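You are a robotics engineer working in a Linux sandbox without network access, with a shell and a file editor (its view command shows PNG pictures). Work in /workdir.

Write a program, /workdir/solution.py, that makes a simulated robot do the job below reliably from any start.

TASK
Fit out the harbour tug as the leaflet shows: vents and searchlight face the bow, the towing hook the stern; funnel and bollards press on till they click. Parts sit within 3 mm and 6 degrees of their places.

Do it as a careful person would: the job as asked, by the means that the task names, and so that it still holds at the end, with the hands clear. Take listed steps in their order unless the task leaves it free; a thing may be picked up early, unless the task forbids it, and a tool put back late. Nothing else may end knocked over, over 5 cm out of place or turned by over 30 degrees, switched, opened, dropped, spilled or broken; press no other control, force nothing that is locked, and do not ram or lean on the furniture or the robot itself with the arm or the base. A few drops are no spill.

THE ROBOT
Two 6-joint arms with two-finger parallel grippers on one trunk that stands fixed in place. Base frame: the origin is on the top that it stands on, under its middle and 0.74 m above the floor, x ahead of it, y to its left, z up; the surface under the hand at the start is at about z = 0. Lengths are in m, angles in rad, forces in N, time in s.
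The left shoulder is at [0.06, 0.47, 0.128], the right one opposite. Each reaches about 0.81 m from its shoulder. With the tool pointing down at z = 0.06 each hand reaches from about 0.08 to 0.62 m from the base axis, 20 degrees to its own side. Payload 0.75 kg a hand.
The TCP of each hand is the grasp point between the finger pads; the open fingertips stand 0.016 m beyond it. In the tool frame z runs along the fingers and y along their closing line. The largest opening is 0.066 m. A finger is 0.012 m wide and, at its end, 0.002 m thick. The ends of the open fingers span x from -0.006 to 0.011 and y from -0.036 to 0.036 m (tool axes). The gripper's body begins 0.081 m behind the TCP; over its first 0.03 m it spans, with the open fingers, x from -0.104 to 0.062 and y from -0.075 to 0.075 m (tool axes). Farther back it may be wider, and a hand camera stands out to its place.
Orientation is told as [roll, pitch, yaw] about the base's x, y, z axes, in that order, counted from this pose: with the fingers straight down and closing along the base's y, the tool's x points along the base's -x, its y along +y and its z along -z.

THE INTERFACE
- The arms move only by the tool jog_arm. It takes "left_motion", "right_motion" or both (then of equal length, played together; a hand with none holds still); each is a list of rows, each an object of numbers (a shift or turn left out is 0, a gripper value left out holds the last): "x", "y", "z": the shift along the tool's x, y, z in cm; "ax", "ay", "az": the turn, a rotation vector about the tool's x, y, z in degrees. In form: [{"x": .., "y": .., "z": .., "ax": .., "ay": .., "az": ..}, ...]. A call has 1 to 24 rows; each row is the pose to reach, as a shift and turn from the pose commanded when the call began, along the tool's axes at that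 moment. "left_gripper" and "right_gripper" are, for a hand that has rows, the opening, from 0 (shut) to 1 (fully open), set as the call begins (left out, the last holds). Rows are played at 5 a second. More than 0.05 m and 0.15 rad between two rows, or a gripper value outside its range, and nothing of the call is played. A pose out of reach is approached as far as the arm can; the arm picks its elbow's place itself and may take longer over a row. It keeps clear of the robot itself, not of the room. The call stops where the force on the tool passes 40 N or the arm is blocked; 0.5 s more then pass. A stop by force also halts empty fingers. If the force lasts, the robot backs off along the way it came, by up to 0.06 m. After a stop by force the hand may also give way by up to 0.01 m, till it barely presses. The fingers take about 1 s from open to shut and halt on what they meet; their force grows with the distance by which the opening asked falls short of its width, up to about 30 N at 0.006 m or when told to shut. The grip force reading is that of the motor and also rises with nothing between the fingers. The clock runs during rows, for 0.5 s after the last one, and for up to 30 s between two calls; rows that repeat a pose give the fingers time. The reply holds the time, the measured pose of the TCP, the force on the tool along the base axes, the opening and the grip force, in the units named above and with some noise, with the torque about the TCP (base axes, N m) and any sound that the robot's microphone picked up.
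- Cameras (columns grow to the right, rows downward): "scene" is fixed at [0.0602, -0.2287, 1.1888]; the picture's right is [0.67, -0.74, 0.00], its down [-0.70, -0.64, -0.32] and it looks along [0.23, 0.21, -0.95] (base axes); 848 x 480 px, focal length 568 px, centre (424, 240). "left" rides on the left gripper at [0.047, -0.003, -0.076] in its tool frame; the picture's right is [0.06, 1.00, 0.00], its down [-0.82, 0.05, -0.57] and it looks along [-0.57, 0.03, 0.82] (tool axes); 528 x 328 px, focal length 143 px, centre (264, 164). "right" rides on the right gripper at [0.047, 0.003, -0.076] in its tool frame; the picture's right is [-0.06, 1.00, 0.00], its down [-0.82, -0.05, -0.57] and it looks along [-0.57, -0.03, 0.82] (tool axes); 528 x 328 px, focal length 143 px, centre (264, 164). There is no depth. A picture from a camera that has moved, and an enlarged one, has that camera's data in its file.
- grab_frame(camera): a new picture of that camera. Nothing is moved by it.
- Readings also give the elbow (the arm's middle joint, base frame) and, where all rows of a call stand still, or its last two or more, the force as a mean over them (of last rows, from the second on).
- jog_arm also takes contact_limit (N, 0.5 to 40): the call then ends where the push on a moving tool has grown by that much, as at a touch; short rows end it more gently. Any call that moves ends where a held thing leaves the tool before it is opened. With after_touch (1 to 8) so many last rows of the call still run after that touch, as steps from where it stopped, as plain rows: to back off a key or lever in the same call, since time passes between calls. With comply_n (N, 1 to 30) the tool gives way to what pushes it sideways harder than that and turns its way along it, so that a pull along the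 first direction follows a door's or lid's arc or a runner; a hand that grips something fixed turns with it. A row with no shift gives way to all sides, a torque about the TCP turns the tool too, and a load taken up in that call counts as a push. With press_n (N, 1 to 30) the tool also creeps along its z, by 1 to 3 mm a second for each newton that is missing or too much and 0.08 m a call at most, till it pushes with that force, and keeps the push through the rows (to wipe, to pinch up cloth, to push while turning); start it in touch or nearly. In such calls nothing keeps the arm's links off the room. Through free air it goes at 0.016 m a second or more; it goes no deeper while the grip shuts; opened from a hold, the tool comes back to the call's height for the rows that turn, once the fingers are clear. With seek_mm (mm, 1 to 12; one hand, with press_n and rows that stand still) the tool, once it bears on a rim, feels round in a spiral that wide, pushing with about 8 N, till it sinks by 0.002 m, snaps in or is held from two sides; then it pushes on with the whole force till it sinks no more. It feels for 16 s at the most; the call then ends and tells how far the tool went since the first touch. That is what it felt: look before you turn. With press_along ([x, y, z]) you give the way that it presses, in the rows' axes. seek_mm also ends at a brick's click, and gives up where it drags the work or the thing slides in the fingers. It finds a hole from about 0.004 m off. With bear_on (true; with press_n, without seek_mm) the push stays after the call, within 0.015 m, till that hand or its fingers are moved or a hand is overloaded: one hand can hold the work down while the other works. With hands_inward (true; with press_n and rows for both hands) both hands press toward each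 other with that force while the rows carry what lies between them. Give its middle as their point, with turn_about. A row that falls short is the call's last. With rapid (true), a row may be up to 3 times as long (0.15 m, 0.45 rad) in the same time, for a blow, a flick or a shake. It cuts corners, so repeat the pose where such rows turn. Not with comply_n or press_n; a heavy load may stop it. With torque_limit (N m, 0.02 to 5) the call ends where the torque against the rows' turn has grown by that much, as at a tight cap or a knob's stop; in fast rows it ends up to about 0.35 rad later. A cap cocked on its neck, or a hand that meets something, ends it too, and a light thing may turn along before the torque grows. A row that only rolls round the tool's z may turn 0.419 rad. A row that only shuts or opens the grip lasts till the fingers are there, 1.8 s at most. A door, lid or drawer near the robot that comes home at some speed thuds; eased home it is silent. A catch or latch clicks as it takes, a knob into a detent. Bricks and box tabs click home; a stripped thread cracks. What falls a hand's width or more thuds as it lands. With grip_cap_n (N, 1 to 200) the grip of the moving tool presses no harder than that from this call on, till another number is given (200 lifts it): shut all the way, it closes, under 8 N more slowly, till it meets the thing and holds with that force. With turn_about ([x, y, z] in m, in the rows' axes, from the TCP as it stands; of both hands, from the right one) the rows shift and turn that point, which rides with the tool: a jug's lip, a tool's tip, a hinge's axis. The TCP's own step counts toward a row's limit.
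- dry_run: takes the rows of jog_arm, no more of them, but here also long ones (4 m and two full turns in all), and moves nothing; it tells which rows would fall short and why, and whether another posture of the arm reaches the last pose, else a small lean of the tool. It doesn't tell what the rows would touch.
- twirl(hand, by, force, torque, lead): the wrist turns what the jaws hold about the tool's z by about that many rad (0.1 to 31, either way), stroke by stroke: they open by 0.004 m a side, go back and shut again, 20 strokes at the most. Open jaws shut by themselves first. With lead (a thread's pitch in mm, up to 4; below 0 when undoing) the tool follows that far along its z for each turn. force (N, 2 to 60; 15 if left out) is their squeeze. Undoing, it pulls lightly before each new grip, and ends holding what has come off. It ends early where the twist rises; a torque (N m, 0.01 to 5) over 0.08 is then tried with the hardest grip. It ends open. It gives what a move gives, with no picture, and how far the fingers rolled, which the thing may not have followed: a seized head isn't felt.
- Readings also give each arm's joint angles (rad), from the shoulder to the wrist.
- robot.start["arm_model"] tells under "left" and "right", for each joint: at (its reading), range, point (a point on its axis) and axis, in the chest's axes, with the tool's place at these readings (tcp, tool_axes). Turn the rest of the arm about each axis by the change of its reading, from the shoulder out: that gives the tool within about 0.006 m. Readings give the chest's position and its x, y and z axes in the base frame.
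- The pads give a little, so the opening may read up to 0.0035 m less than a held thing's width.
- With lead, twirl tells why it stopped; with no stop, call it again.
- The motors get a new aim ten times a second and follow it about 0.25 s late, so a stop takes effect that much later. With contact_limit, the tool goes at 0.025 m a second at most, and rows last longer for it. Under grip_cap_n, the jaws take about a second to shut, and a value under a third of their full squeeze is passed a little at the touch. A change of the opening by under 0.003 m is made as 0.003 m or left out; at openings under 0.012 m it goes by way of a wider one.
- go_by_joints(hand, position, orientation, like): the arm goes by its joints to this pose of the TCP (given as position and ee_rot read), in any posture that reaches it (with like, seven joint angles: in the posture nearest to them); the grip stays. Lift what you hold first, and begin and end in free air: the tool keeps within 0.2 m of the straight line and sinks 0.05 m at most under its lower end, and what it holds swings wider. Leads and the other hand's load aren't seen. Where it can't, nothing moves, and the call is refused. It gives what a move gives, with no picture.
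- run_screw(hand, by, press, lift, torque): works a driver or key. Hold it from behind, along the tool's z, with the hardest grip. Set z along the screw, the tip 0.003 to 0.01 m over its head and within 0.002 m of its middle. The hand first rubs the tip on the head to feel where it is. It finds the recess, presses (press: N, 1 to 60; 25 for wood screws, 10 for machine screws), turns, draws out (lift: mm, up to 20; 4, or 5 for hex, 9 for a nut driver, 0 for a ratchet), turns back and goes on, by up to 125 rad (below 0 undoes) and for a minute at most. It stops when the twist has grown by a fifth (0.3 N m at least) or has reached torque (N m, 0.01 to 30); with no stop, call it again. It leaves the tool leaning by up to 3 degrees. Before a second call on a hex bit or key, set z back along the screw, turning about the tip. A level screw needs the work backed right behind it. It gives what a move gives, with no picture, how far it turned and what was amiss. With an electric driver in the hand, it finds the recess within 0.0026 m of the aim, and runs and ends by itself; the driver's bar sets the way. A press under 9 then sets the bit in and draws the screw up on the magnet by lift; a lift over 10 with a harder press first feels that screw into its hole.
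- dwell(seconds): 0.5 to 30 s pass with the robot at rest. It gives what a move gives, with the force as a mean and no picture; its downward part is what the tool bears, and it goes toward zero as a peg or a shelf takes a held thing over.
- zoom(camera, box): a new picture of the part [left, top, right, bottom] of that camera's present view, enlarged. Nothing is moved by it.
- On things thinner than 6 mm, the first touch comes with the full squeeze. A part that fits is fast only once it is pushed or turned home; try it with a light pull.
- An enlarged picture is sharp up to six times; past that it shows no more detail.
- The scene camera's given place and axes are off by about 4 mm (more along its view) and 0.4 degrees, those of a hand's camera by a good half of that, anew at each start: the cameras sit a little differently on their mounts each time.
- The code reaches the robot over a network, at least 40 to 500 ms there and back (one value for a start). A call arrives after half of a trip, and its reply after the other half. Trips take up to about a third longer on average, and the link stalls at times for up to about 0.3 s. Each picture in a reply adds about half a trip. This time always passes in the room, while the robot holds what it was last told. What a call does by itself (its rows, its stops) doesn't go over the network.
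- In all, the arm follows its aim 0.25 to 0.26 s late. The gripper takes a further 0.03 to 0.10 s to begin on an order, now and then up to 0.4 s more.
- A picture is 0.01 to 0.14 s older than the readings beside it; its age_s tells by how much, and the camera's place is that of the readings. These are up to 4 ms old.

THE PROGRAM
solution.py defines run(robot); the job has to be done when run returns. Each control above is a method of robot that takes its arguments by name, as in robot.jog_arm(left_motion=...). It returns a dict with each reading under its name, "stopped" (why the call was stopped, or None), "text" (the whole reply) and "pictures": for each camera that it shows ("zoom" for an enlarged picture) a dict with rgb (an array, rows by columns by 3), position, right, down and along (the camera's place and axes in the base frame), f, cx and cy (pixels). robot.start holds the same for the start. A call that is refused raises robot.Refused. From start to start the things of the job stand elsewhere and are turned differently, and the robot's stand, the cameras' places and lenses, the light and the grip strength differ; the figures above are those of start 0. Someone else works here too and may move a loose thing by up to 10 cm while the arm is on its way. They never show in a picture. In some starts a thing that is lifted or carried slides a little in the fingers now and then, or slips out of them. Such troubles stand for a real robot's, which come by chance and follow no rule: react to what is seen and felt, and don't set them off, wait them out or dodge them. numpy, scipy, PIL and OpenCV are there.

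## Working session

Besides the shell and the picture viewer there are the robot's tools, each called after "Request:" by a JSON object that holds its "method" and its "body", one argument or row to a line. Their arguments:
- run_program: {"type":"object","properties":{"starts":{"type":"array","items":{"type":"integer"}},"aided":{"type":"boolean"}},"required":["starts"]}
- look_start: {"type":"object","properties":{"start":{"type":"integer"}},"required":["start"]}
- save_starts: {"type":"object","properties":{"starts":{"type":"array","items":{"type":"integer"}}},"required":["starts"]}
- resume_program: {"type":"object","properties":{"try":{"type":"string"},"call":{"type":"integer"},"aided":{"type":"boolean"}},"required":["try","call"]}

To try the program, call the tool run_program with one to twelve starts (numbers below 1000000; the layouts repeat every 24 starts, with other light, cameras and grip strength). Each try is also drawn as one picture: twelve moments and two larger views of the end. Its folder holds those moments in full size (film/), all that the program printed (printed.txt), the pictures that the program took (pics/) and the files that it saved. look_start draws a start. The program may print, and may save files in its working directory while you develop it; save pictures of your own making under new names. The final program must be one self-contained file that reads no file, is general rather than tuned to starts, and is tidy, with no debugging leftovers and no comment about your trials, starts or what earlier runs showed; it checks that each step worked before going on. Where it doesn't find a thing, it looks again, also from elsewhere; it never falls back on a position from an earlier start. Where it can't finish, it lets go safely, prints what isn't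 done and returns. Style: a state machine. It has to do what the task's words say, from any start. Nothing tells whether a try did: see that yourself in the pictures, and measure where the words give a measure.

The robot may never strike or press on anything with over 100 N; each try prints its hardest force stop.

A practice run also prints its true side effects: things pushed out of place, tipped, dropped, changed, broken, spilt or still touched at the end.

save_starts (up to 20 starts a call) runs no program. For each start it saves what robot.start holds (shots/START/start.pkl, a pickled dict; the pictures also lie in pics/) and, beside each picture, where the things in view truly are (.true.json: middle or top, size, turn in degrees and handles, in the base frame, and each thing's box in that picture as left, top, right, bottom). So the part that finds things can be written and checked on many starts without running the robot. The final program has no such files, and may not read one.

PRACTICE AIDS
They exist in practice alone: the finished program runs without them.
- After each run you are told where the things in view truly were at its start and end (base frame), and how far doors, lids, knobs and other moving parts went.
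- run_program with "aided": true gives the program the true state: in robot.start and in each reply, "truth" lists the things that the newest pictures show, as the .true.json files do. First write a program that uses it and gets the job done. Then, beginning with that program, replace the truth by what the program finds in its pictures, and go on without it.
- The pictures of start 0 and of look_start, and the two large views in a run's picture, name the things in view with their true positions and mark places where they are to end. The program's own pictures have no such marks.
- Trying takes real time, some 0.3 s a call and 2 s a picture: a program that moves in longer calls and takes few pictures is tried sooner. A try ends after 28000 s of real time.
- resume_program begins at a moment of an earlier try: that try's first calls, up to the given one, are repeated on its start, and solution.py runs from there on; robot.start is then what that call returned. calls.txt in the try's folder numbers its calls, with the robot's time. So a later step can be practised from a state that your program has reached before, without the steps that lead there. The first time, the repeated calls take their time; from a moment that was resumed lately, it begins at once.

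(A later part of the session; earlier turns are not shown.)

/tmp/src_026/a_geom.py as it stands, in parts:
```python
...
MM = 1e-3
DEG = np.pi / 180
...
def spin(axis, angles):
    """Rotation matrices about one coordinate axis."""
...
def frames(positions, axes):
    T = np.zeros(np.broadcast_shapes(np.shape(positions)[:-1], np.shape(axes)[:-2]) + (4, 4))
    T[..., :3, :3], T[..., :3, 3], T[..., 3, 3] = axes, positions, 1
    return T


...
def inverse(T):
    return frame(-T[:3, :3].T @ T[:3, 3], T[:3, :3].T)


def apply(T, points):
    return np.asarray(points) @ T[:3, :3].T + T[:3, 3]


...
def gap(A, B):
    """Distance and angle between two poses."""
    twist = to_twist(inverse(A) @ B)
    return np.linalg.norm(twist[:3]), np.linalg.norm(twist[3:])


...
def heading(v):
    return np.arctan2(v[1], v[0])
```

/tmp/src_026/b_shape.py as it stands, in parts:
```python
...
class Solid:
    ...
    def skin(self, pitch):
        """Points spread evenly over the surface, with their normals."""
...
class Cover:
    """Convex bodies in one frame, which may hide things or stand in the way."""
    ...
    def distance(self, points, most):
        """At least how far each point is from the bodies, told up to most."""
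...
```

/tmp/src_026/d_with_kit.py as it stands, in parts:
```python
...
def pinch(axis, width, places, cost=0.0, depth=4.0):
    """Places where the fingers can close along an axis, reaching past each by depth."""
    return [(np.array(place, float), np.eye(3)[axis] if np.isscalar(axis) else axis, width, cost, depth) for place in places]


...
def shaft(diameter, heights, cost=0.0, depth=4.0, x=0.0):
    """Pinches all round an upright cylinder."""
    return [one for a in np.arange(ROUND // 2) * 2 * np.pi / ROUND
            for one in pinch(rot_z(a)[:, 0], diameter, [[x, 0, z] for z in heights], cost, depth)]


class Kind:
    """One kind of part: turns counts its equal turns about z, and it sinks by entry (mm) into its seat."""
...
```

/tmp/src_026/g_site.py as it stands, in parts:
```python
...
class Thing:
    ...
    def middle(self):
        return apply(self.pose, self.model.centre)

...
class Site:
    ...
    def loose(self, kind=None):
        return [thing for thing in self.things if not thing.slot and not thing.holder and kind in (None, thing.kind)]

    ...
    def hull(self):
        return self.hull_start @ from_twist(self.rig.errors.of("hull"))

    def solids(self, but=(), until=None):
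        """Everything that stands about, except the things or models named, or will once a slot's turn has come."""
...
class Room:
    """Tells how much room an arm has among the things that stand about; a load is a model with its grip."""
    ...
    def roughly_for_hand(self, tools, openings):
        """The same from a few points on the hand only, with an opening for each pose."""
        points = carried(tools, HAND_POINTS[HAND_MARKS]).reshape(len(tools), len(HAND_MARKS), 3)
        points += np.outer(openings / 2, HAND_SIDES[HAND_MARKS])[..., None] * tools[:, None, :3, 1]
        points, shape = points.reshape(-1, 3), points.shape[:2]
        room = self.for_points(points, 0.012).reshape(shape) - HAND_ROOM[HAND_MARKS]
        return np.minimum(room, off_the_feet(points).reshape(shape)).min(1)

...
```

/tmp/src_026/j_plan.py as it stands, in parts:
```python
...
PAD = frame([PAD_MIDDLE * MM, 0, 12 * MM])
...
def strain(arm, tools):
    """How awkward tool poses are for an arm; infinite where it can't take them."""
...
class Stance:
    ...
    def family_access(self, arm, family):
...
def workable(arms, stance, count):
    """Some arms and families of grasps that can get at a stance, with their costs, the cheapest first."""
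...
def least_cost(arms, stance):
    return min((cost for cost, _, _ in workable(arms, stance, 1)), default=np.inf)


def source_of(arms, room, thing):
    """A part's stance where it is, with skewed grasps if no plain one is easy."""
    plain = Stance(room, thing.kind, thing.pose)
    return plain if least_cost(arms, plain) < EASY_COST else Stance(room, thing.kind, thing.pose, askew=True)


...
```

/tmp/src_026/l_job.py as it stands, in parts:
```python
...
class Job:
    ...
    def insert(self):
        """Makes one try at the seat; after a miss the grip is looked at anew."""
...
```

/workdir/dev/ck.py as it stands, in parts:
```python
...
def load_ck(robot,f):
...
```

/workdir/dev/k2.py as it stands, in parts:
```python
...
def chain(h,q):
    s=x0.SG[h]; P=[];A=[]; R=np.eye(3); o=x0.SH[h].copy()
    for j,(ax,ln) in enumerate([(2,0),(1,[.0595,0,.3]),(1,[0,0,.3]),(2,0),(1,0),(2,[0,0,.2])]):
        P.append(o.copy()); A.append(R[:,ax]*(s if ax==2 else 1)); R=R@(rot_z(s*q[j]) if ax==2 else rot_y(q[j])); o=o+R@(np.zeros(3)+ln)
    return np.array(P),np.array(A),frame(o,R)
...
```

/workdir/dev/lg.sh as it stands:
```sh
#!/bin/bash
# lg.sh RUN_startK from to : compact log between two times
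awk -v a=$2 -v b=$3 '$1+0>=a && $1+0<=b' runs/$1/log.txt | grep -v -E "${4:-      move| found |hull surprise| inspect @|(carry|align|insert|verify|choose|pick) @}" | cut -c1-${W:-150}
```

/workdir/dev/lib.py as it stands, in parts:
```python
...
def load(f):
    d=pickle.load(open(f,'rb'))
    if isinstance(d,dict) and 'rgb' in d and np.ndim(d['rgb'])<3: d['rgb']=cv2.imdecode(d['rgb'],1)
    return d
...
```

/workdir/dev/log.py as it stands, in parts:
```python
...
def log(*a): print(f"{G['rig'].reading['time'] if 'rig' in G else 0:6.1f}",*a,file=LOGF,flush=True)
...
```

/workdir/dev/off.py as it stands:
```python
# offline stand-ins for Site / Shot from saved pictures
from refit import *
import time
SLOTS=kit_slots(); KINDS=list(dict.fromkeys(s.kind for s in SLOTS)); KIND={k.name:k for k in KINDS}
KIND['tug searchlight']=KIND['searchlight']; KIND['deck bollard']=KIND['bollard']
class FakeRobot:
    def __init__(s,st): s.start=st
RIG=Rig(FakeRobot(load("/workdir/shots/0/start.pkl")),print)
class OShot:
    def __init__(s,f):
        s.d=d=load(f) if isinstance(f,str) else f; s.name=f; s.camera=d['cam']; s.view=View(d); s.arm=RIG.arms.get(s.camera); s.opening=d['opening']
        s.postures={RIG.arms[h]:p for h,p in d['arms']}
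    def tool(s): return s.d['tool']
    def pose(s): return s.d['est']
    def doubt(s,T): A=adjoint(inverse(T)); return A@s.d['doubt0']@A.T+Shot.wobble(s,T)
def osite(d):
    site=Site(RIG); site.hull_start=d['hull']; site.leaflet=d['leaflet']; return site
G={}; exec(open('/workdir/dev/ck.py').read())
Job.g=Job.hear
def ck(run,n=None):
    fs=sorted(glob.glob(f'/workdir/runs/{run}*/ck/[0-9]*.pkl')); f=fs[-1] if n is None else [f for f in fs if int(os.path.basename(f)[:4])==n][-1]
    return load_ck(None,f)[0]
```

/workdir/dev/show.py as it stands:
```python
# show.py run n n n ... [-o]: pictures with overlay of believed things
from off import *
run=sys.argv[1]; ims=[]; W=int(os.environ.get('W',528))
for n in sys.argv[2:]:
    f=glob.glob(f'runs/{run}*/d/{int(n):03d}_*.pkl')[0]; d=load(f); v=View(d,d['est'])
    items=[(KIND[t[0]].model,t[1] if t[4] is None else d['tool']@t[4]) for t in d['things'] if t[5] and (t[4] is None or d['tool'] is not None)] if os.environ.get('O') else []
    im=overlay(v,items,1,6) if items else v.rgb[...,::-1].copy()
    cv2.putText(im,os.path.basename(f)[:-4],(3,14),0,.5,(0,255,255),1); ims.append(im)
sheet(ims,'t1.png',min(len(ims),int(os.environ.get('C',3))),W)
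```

```bash
cd /workdir; O=1 C=3 W=500 python3 dev/show.py 026_start21 252 253 255; cp t1.png t2.png;  O=1 C=3 W=500 python3 dev/show.py 026_start20 140 141 142; cp t1.png t3.png; O=1 C=3 W=500 python3 dev/show.py 026_start19 128 129 131; python3 -c "
import cv2,numpy as np
a=[cv2.imread(f) for f in ('t2.png','t3.png','t1.png')]; cv2.imwrite('t1.png',np.concatenate(a,0))"; W=170 dev/lg.sh 026_start20 336 372 "hull surprise| inspect @|(carry|align|insert|verify|choose) @| ground" | head -30
```

```text
 336.8    STOP jog_arm stopped in row 1 (left hand): the force on the tool passed its limit at 42 N (the readings are from after the stop); the commanded pose is now the 
 336.8       move [-0.5 -0.7 11.  -0.  -0.2 -0.2]  
 336.8 EVENT TROUBLE pick engine casing stopped in row 1 (left hand): the force on the tool passed its limit at 42 N (the readings are from after the stop); the commanded
 336.8 recover @275
 339.9 plan_move @278
 339.9 approach @278 engine casing left w58 [1d o8 c0.0 sk0|0d o8 c0.0] seat [384. 443.  24.]
 345.7    #141 confirm engine casing sup0.06 n299 tint0.32 sh1.00 s-279 [-6.4  1.3 -0.4 -0.  -0.1  0.2]
 345.7 approach @281 engine casing left w58 [0d o8 c0.0 sk0|0d o8 c0.0] seat [359. 487.  24.]
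 347.0    #142 confirm engine casing sup0.84 n298 tint0.84 sh1.00 s467 [ 0.1  0.2  0.2  0.2 -0.  -0. ]
 347.0 pick @283
 348.1       move [-0.5  0.4 -0.6 -0.2  0.1  0.1]  
 349.0       move [-0.6 -0.3  0.5  0.1  0.3  0.2]  
 350.0       move [-0.2 -0.2 -0.3  0.2  0.2  0.1]  
 354.7    grasp True engine casing w 56.9 of 58.0
 355.7       move [-1.3 -0.  -0.8  0.1  0.1 -0.1]  
 362.4    #143 grip sup0.66 n368 tint0.70 sh1.00 s319 [-0.4  0.2 -1.8 -0.5 -0.2 -0. ] w 56.9
 363.7       move [ 0.  -0.2 -0.4 -0.   0.1  0.1]  
 364.6       move [-0.9  0.6 -5.7  0.4  0.5 -0.1] push 2 [0.2, -0.8, 4.9]
 364.6    bear 2.5 left -5.7 at [-1.2  0.9  2.3  0.4  0.5 -0.1]
 365.8       move [-0.2  0.1 -1.7  0.  -0.   0. ] push 9 [0.3, 0.6, 23.0]
 365.8    bear 9.0 left -1.7 at [-1.4  1.  -1.7  0.4  0.5 -0. ]
 365.8    #145 grip sup0.75 n364 tint0.70 sh1.00 s371 [ 0.1 -0.2 -0.3  0.5  0.4  0.1] w 56.9
 365.8    TRY engine casing True 1 [-1.   0.8 -1.4 -0.1 -0.  -0.1] rise -1.4 lean 0
 366.8       move [-0.7  0.9  0.   0.2  0.2 -0.1] push 2 [-5.0, 5.5, 7.4]
 369.1       move [ 0.2 -0.4  0.9 -0.2 -0.2  0. ]  
 370.2       move [-0.2  0.3 -0.3 -0.1 -0.2 -0.2]  
 370.2    #147 seated True engine casing sup0.72 n375 tint0.86 sh1.00 s406 [-0.4  0.5 -0.  -0.1 -0.1 -0.2]
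 370.2 plan_move @303
 370.2 approach @303 deckhouse right w58 [8d o8 c0.1 sk0|7d o8 c0.2] seat [ 539. -309.   25.]
```

View /workdir/t1.png

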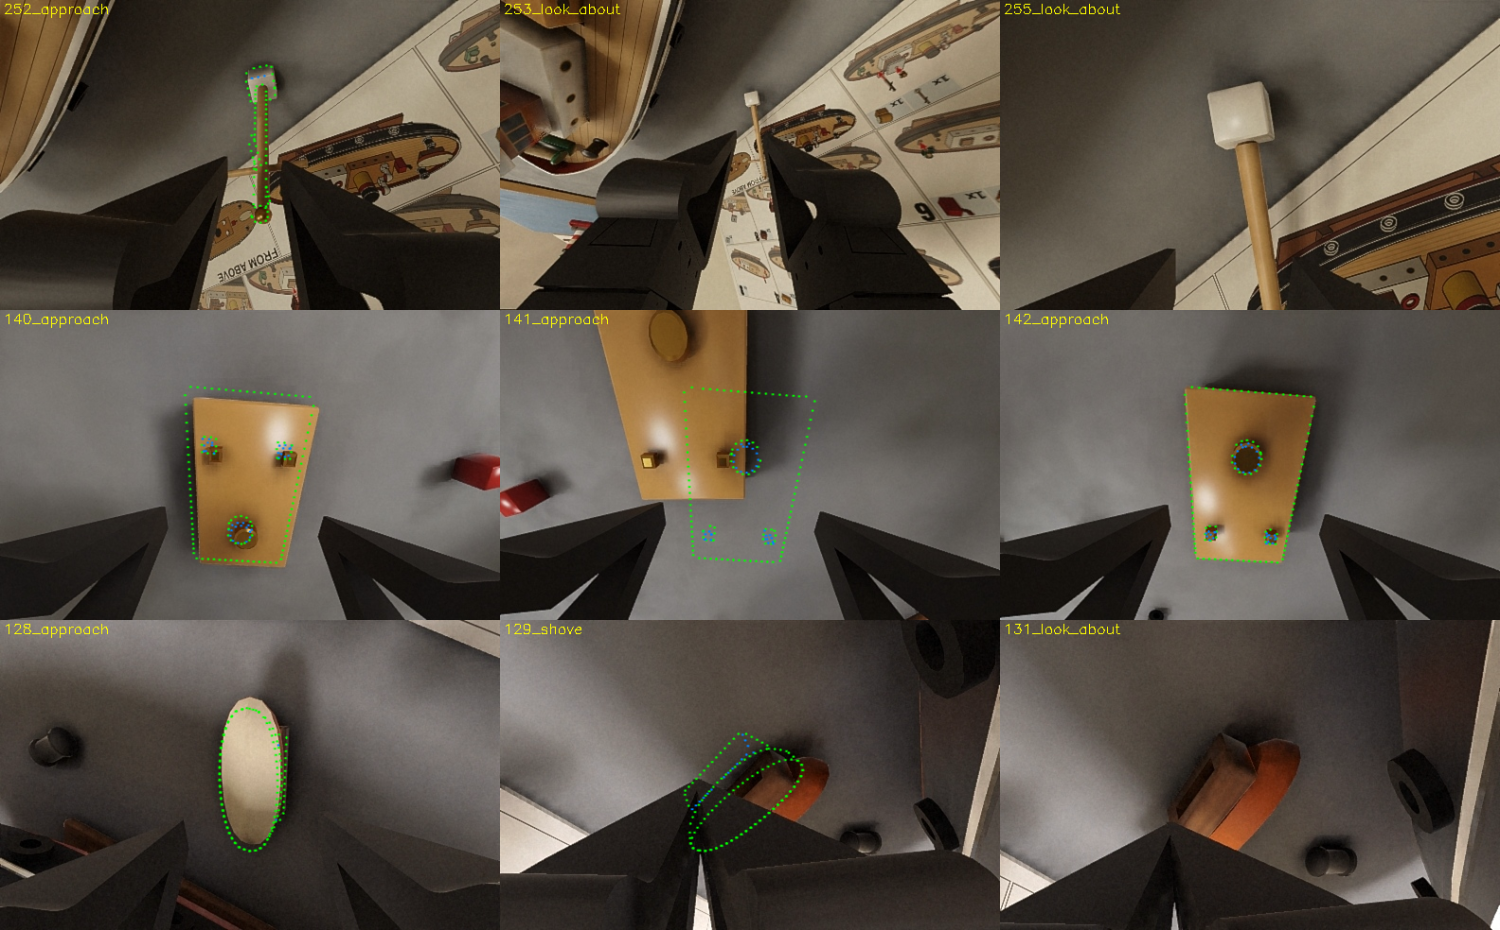

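```bash
cd /workdir; nproc; cat > dev/h1.py <<'EOF'
# hard parts in all layouts
from pv2 import *
from multiprocessing import Pool
def first(i):
    run=f'025_start{24+i}' if i<12 else f'026_start{i}'
    return load_ck(None,sorted(glob.glob(f'/workdir/runs/{run}/ck/*_choose.pkl'))[0])[0]
def one(i):
    site=first(i).site; arms=list(site.rig.arms.values()); out=[]
    for t in site.loose():
        if t.kind.name and Cover(site.solids(site.things)).distance(t.skin(),.08).min()>.05 and min(np.linalg.norm((t.middle()-a.chain.base[:3,3])[:2]) for a in arms)<.6: continue
        room=Room(site.solids(site.things)); c=least_cost(arms,source_of(arms,room,t))
        if c>4:
            st=source_of(arms,room,t); w=workable(arms,st,1); d=''
            if w: a=st.family_access(w[0][1],w[0][2]); d=f"{w[0][1].side[0]} w{t.kind.widths[w[0][2]]*1e3:.0f} lean{np.arccos(-a.tool[2,2])/DEG:.0f} sk{gap(a.tool@a.grip,t.pose)[1]/DEG:.0f}"
            loc=apply(inverse(site.hull()),t.middle())*1e3
            out.append(f"{i} {t.kind.name} c{c:.1f} {d} at {(t.middle()[:2]*1e3).round()} hull {loc[:2].round()}")
    return out
if __name__=='__main__':
    for o in Pool(6).map(one,range(24)):
        for l in o: print(l)
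EOF
time OMP_NUM_THREADS=1 python3 dev/h1.py
```

```text
2
1 radio receiver c4.8 l w28 lean39 sk11 at [287. 102.] hull [-42. -84.]
1 towing post c6.9 r w14 lean19 sk23 at [496. -15.] hull [ 74. 126.]
2 deckhouse c5.2 l w58 lean18 sk11 at [496.   7.] hull [ 53. 123.]
3 bollard c4.7 r w12 lean37 sk0 at [ 329. -151.] hull [210. -42.]
3 lifeboat cinf  at [ 89. 340.] hull [-282. -280.]
4 cowl vent c4.7 l w13 lean13 sk11 at [470.  55.] hull [-93. 100.]
6 towing post c7.9 r w14 lean31 sk22 at [ 238. -123.] hull [129. -80.]
8 bollard c6.4 l w12 lean17 sk20 at [461.  40.] hull [-28.  95.]
9 bollard c6.6 l w12 lean33 sk0 at [463.  30.] hull [-21.  95.]
12 drive motor c10.6 r w21 lean56 sk30 at [467.  -0.] hull [-39. 102.]
12 bollard c5.2 r w22 lean38 sk0 at [285. -96.] hull [ 56. -81.]
13 funnel c5.1 l w32 lean30 sk0 at [286.   9.] hull [-147.  -83.]
13 bollard c11.6 l w12 lean52 sk11 at [449. -23.] hull [-115.   80.]
14 bollard c14.8 l w12 lean47 sk30 at [460.  18.] hull [-56.  90.]
18 lifeboat c8.5 l w25 lean39 sk11 at [ 57. 334.] hull [-276. -314.]
18 bollard c5.9 l w12 lean45 sk0 at [466.  76.] hull [-19.  95.]
19 lifeboat c5.0 r w25 lean19 sk23 at [495.  -9.] hull [-33. 121.]
20 cowl vent c4.2 l w13 lean23 sk0 at [330. 265.] hull [-207.  -40.]
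21 bollard c6.1 l w12 lean40 sk20 at [307. 230.] hull [-174.  -63.]
21 bollard c5.6 r w22 lean52 sk0 at [288.   1.] hull [ 55. -81.]
22 cowl vent c4.9 l w13 lean38 sk0 at [293. 111.] hull [-101.  -77.]
22 bollard c5.6 r w12 lean53 sk0 at [ 325. -191.] hull [201. -45.]
22 bollard c10.9 r w12 lean30 sk20 at [466. -42.] hull [53. 97.]
23 towing post c6.1 l w14 lean53 sk11 at [461.  89.] hull [18. 92.]
23 wheelhouse roof c4.7 r w54 lean30 sk0 at [489. -12.] hull [119. 120.]
23 lifeboat cinf  at [455. 165.] hull [-58.  86.]
real	0m47.893s
user	1m26.085s
sys	0m2.110s
```

```bash
cd /workdir; cat > dev/h2.py <<'EOF'
# best achievable room per pinch and skew, dense
from h1 import *
CASES=[(3,'lifeboat',(89,340)),(18,'lifeboat',(57,334)),(23,'lifeboat',(455,165)),(19,'lifeboat',(495,-9)),(13,'bollard',(449,-23)),(14,'bollard',(460,18)),(22,'bollard',(466,-42)),(9,'bollard',(463,30)),(12,'drive motor',(467,0)),(1,'towing post',(496,-15)),(23,'towing post',(461,89))]
def case(c):
    site=first(c[0]).site; return site,min(site.loose(),key=lambda t:np.linalg.norm(t.middle()[:2]*1e3-c[2]))
if __name__=='__main__':
  for c in CASES:
    site,t=case(c); arms=list(site.rig.arms.values()); room=Room(site.solids(site.things)); k=t.kind
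    P={'lifeboat':pinch(1,25.3,[[0,0,20.5]])+pinch(0,56,[[0,0,22]]),'bollard':[p for p in shaft(12,[10],depth=3.)]+pinch(2,22,[[0,0,11]],1,3.),'drive motor':pinch(1,21,[[x,0,17.4] for x in (0,-9,9)],depth=3.5)+pinch(0,30,[[0,0,19]]),'towing post':pinch(1,14,[[0,0,20],[0,0,25]])+pinch(0,14,[[0,0,8],[0,0,25]])}[k.name]
    K=Kind('x',k.model,1,P); print(c)
    for w in np.unique(K.widths):
        row=[]
        for roll,twist in ((0,0),(0,20),(0,35),(11,20),(22,20),(33,20),(22,35)):
            A=np.array([(r,tt) for r in np.linspace(-roll,roll,1+2*int(roll/5.5)) for tt in np.linspace(-twist,twist,1+2*int(twist/6.6))])*DEG
            S=PAD@frames(np.zeros(3),spin(0,A[:,0])@spin(2,A[:,1]))@inverse(PAD); tools=(t.pose@K.grasps[K.widths==w][:,None]@S).reshape(-1,4,4); best=-99
            for a in arms:
                ok=np.isfinite(strain(a,tools))
                if ok.any(): best=max(best,room.roughly_for_hand(tools[ok],np.full(ok.sum(),min(w+8*MM,.066))).max()*1e3)
            row.append(f'r{roll}t{twist}:{best:5.1f}')
        print(f'   w{w*1e3:.0f}',*row)
EOF
time OMP_NUM_THREADS=1 python3 dev/h2.py
```

```text
(3, 'lifeboat', (89, 340))
   w25 r0t0: -9.7 r0t20: -6.0 r0t35: -1.6 r11t20: -3.1 r22t20: -2.0 r33t20: -0.1 r22t35:  0.3
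   w56 r0t0: -0.1 r0t20:  6.0 r0t35:  6.0 r11t20:  6.0 r22t20:  6.0 r33t20:  6.0 r22t35:  6.0
(18, 'lifeboat', (57, 334))
   w25 r0t0: -4.7 r0t20: -1.6 r0t35:  2.0 r11t20:  0.6 r22t20:  1.7 r33t20:  3.7 r22t35:  4.2
   w56 r0t0:  1.7 r0t20:  6.0 r0t35:  6.0 r11t20:  6.0 r22t20:  6.0 r33t20:  6.0 r22t35:  6.0
(23, 'lifeboat', (455, 165))
   w25 r0t0: -7.7 r0t20: -7.7 r0t35: -7.7 r11t20: -5.3 r22t20: -1.3 r33t20:  0.9 r22t35: -1.2
   w56 r0t0:  6.0 r0t20:  6.0 r0t35:  6.0 r11t20:  6.0 r22t20:  6.0 r33t20:  6.0 r22t35:  6.0
(19, 'lifeboat', (495, -9))
   w25 r0t0: -3.4 r0t20:  2.7 r0t35:  1.9 r11t20:  4.4 r22t20:  6.0 r33t20:  6.0 r22t35:  6.0
   w56 r0t0: -1.3 r0t20: -1.1 r0t35:  0.9 r11t20: -1.1 r22t20: -1.1 r33t20: -0.7 r22t35:  1.5
(13, 'bollard', (449, -23))
   w12 r0t0: -6.1 r0t20: -0.5 r0t35: -0.6 r11t20:  1.0 r22t20:  1.0 r33t20:  1.7 r22t35:  0.9
   w22 r0t0:-15.3 r0t20:-10.2 r0t35: -8.2 r11t20: -4.8 r22t20: -0.6 r33t20: -0.6 r22t35: -0.8
(14, 'bollard', (460, 18))
   w12 r0t0: -3.5 r0t20: -2.7 r0t35: -0.5 r11t20:  0.4 r22t20:  0.9 r33t20:  0.9 r22t35:  0.9
   w22 r0t0:-14.6 r0t20: -7.8 r0t35: -7.1 r11t20: -7.8 r22t20: -1.2 r33t20: -1.2 r22t35: -0.1
(22, 'bollard', (466, -42))
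   w12 r0t0: -1.7 r0t20: -0.0 r0t35:  2.6 r11t20:  0.8 r22t20:  0.9 r33t20:  0.9 r22t35:  2.6
   w22 r0t0: -3.4 r0t20: -0.0 r0t35:  0.7 r11t20:  0.1 r22t20:  0.1 r33t20:  0.1 r22t35:  0.7
(9, 'bollard', (463, 30))
   w12 r0t0:  1.0 r0t20:  1.0 r0t35:  1.0 r11t20:  1.2 r22t20:  1.2 r33t20:  1.2 r22t35:  1.1
   w22 r0t0: -6.6 r0t20: -4.7 r0t35: -4.7 r11t20: -1.0 r22t20:  0.6 r33t20:  0.6 r22t35:  0.5
(12, 'drive motor', (467, 0))
   w21 r0t0: -7.2 r0t20: -7.2 r0t35: -2.1 r11t20: -1.7 r22t20:  5.3 r33t20:  6.0 r22t35:  6.0
   w30 r0t0: -8.3 r0t20: -7.0 r0t35: -7.0 r11t20:  1.7 r22t20:  1.7 r33t20:  1.7 r22t35:  6.0
(1, 'towing post', (496, -15))
   w14 r0t0: -4.8 r0t20:  0.9 r0t35:  5.4 r11t20:  6.0 r22t20:  6.0 r33t20:  6.0 r22t35:  6.0
(23, 'towing post', (461, 89))
   w14 r0t0: -2.7 r0t20: -0.3 r0t35: -0.1 r11t20:  6.0 r22t20:  6.0 r33t20:  6.0 r22t35:  6.0
real	0m11.797s
user	0m11.228s
sys	0m0.564s
```

```bash
cd /workdir; cat > dev/h3.py <<'EOF'
import re,glob,sys
rows=[]
for f in sorted(sum((glob.glob(f'/workdir/runs/{r}_*/log.txt') for r in sys.argv[2:]),[])):
    cur=None
    for l in open(f):
        m=re.search(r'approach @\d+ (.*) (left|right) w(\d+) \[(\d+)d o(-?\d+) c([\d.]+)( side)? sk(\d+)',l)
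        if m: cur=m; out=None
        if cur and 'grasp' in l:
            out=[f.split('/')[-2][:3]+'/'+f.split('/')[-2][9:],cur[1].split()[-1],'w'+cur[3],'lean'+cur[4],'o'+cur[5],'sk'+cur[8],float(cur[6]),'True' in l,'']; rows.append(out); cur=None
        elif not cur and rows and ' grip ' in l and rows[-1][-1]=='' and out is rows[-1]:
            v=[float(x) for x in re.search(r'\[(.*)\]',l)[1].split()]; rows[-1][-1]=f'd{sum(x*x for x in v[:3])**.5:.0f}mm/{sum(x*x for x in v[3:])**.5:.0f}d'
for r in sorted(rows,key=lambda r:-r[6]):
    if r[6]>float(sys.argv[1]) or not r[7]: print(*r)
EOF
python3 dev/h3.py 6 024 025 026
```

```text
025/24 bollard w12 lean47 o12 sk22 13.2 True d3mm/13d
026/19 lifeboat w26 lean11 o23 sk30 12.4 True d1mm/13d
025/33 bollard w12 lean40 o12 sk11 11.5 True d3mm/12d
026/22 bollard w12 lean30 o13 sk20 10.9 True d3mm/4d
026/12 motor w21 lean24 o14 sk30 10.7 True d2mm/8d
024/4 bollard w12 lean45 o6 sk0 7.9 False 
024/1 post w14 lean23 o19 sk30 7.7 True d3mm/8d
026/21 bollard w12 lean47 o6 sk0 7.6 True d1mm/2d
025/25 post w14 lean26 o12 sk30 7.5 True d2mm/6d
025/30 post w14 lean26 o11 sk22 7.4 True d3mm/1d
025/32 bollard w12 lean21 o9 sk0 7.4 True d2mm/0d
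024/6 post w14 lean27 o11 sk22 6.8 True d2mm/1d
024/7 bollard w12 lean40 o6 sk0 6.8 True d1mm/0d
026/22 vent w13 lean25 o18 sk23 6.8 True d3mm/2d
025/33 motor w30 lean37 o26 sk23 6.7 True d3mm/3d
025/32 bollard w12 lean17 o22 sk20 6.6 False 
024/8 bollard w12 lean17 o22 sk20 6.4 True d1mm/4d
025/31 bollard w12 lean40 o6 sk0 6.3 True d1mm/4d
026/14 bollard w12 lean22 o17 sk11 6.3 True d2mm/4d
026/19 lifeboat w25 lean23 o14 sk22 6.3 False 
026/18 bollard w12 lean45 o9 sk0 6.2 True d1mm/2d
026/21 bollard w12 lean33 o21 sk20 6.2 True d2mm/4d
024/1 receiver w28 lean32 o18 sk23 5.6 False 
026/21 mast w7 lean15 o14 sk0 0.8 False 
024/2 weight w26 lean0 o14 sk0 0.0 False 
025/31 lifeboat w25 lean0 o14 sk0 0.0 False 
```

```bash
cd /workdir; ls runs/026_start21; grep -n "found mast" runs/026_start21/log.txt | head; O=1 C=4 W=400 python3 dev/show.py 026_start21 $(grep "found mast" runs/026_start21/log.txt | head -4 | grep -o '#[0-9]*' | tr -d '#'); python3 - <<'EOF'
import sys; sys.path.insert(0,'/workdir/dev')
from off import *
for f in sorted(glob.glob('/workdir/runs/026_start21/d/*.pkl'))[:252]:
    d=load(f); m=[t for t in d['things'] if t[0]=='mast']
    s=[(round(heading(t[1][:3,0])/DEG),(t[1][:3,3]*1e3).round().tolist()) for t in m]
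    if s!=globals().get('last'): print(os.path.basename(f),d['cam'],s)
    last=s
EOF
```

```text
calls.txt
ck
d
events.txt
film
film.png
log.txt
moves.pkl
pics
printed.txt
solution.py
30:  44.4    #24 found mast [544.  66.  65.] up1.0 sh0.11 False
32:  44.4    #26 found mast [527.  75.  65.] up1.0 sh1.00 False
958:1018.4    #255 found mast [582.  33.  17.] up0.1 sh0.69 False
961:1025.0    #257 found mast [586.  48.  17.] up0.1 sh0.61 False
963:1026.7    #259 found mast [579.  36.  17.] up0.1 sh0.67 True
973:1051.3    #264 found mast [585.  37.  17.] up0.1 sh0.68 False
975:1056.9    #269 found mast [585.  48.  17.] up0.1 sh0.61 True
994:1129.3    #273 found mast [559.  69.   5.] up-0.1 sh0.99 True
001_find_hull.pkl scene []
025_survey.pkl scene [(1, [544.0, 66.0, 0.0])]
027_survey.pkl scene [(56, [527.0, 75.0, -0.0])]
```

View /workdir/t1.png

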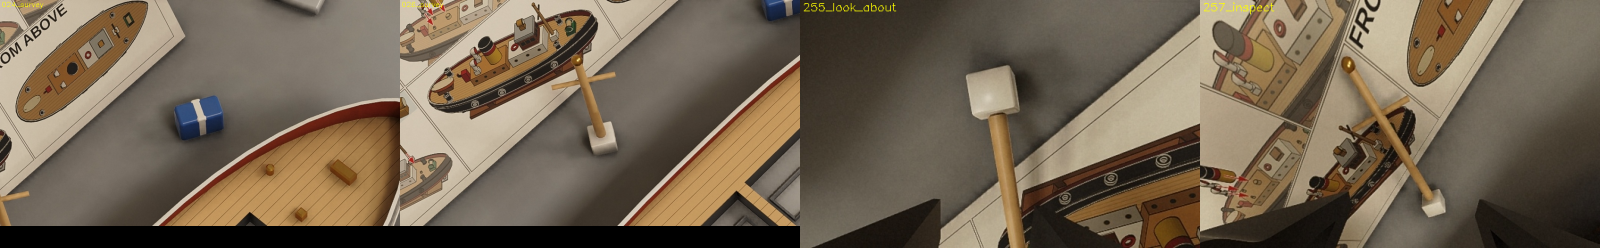

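```bash
cd /workdir; ls; wc -l src/*.py
```

```text
dev
log.txt
m1.png
pics
runs
shots
solution.py
src
start0
t1.png
t2.png
t3.png
t_leaf.png
t_mos.png
   109 src/a_geom.py
   192 src/b_shape.py
   213 src/c_view.py
   218 src/d_things.py
   133 src/d_with_kit.py
   244 src/e_arm.py
   127 src/f_rig.py
   288 src/g_site.py
    74 src/h_moves.py
   345 src/i_find.py
   440 src/j_plan.py
   195 src/k_hand.py
   414 src/l_job.py
  2992 total
```

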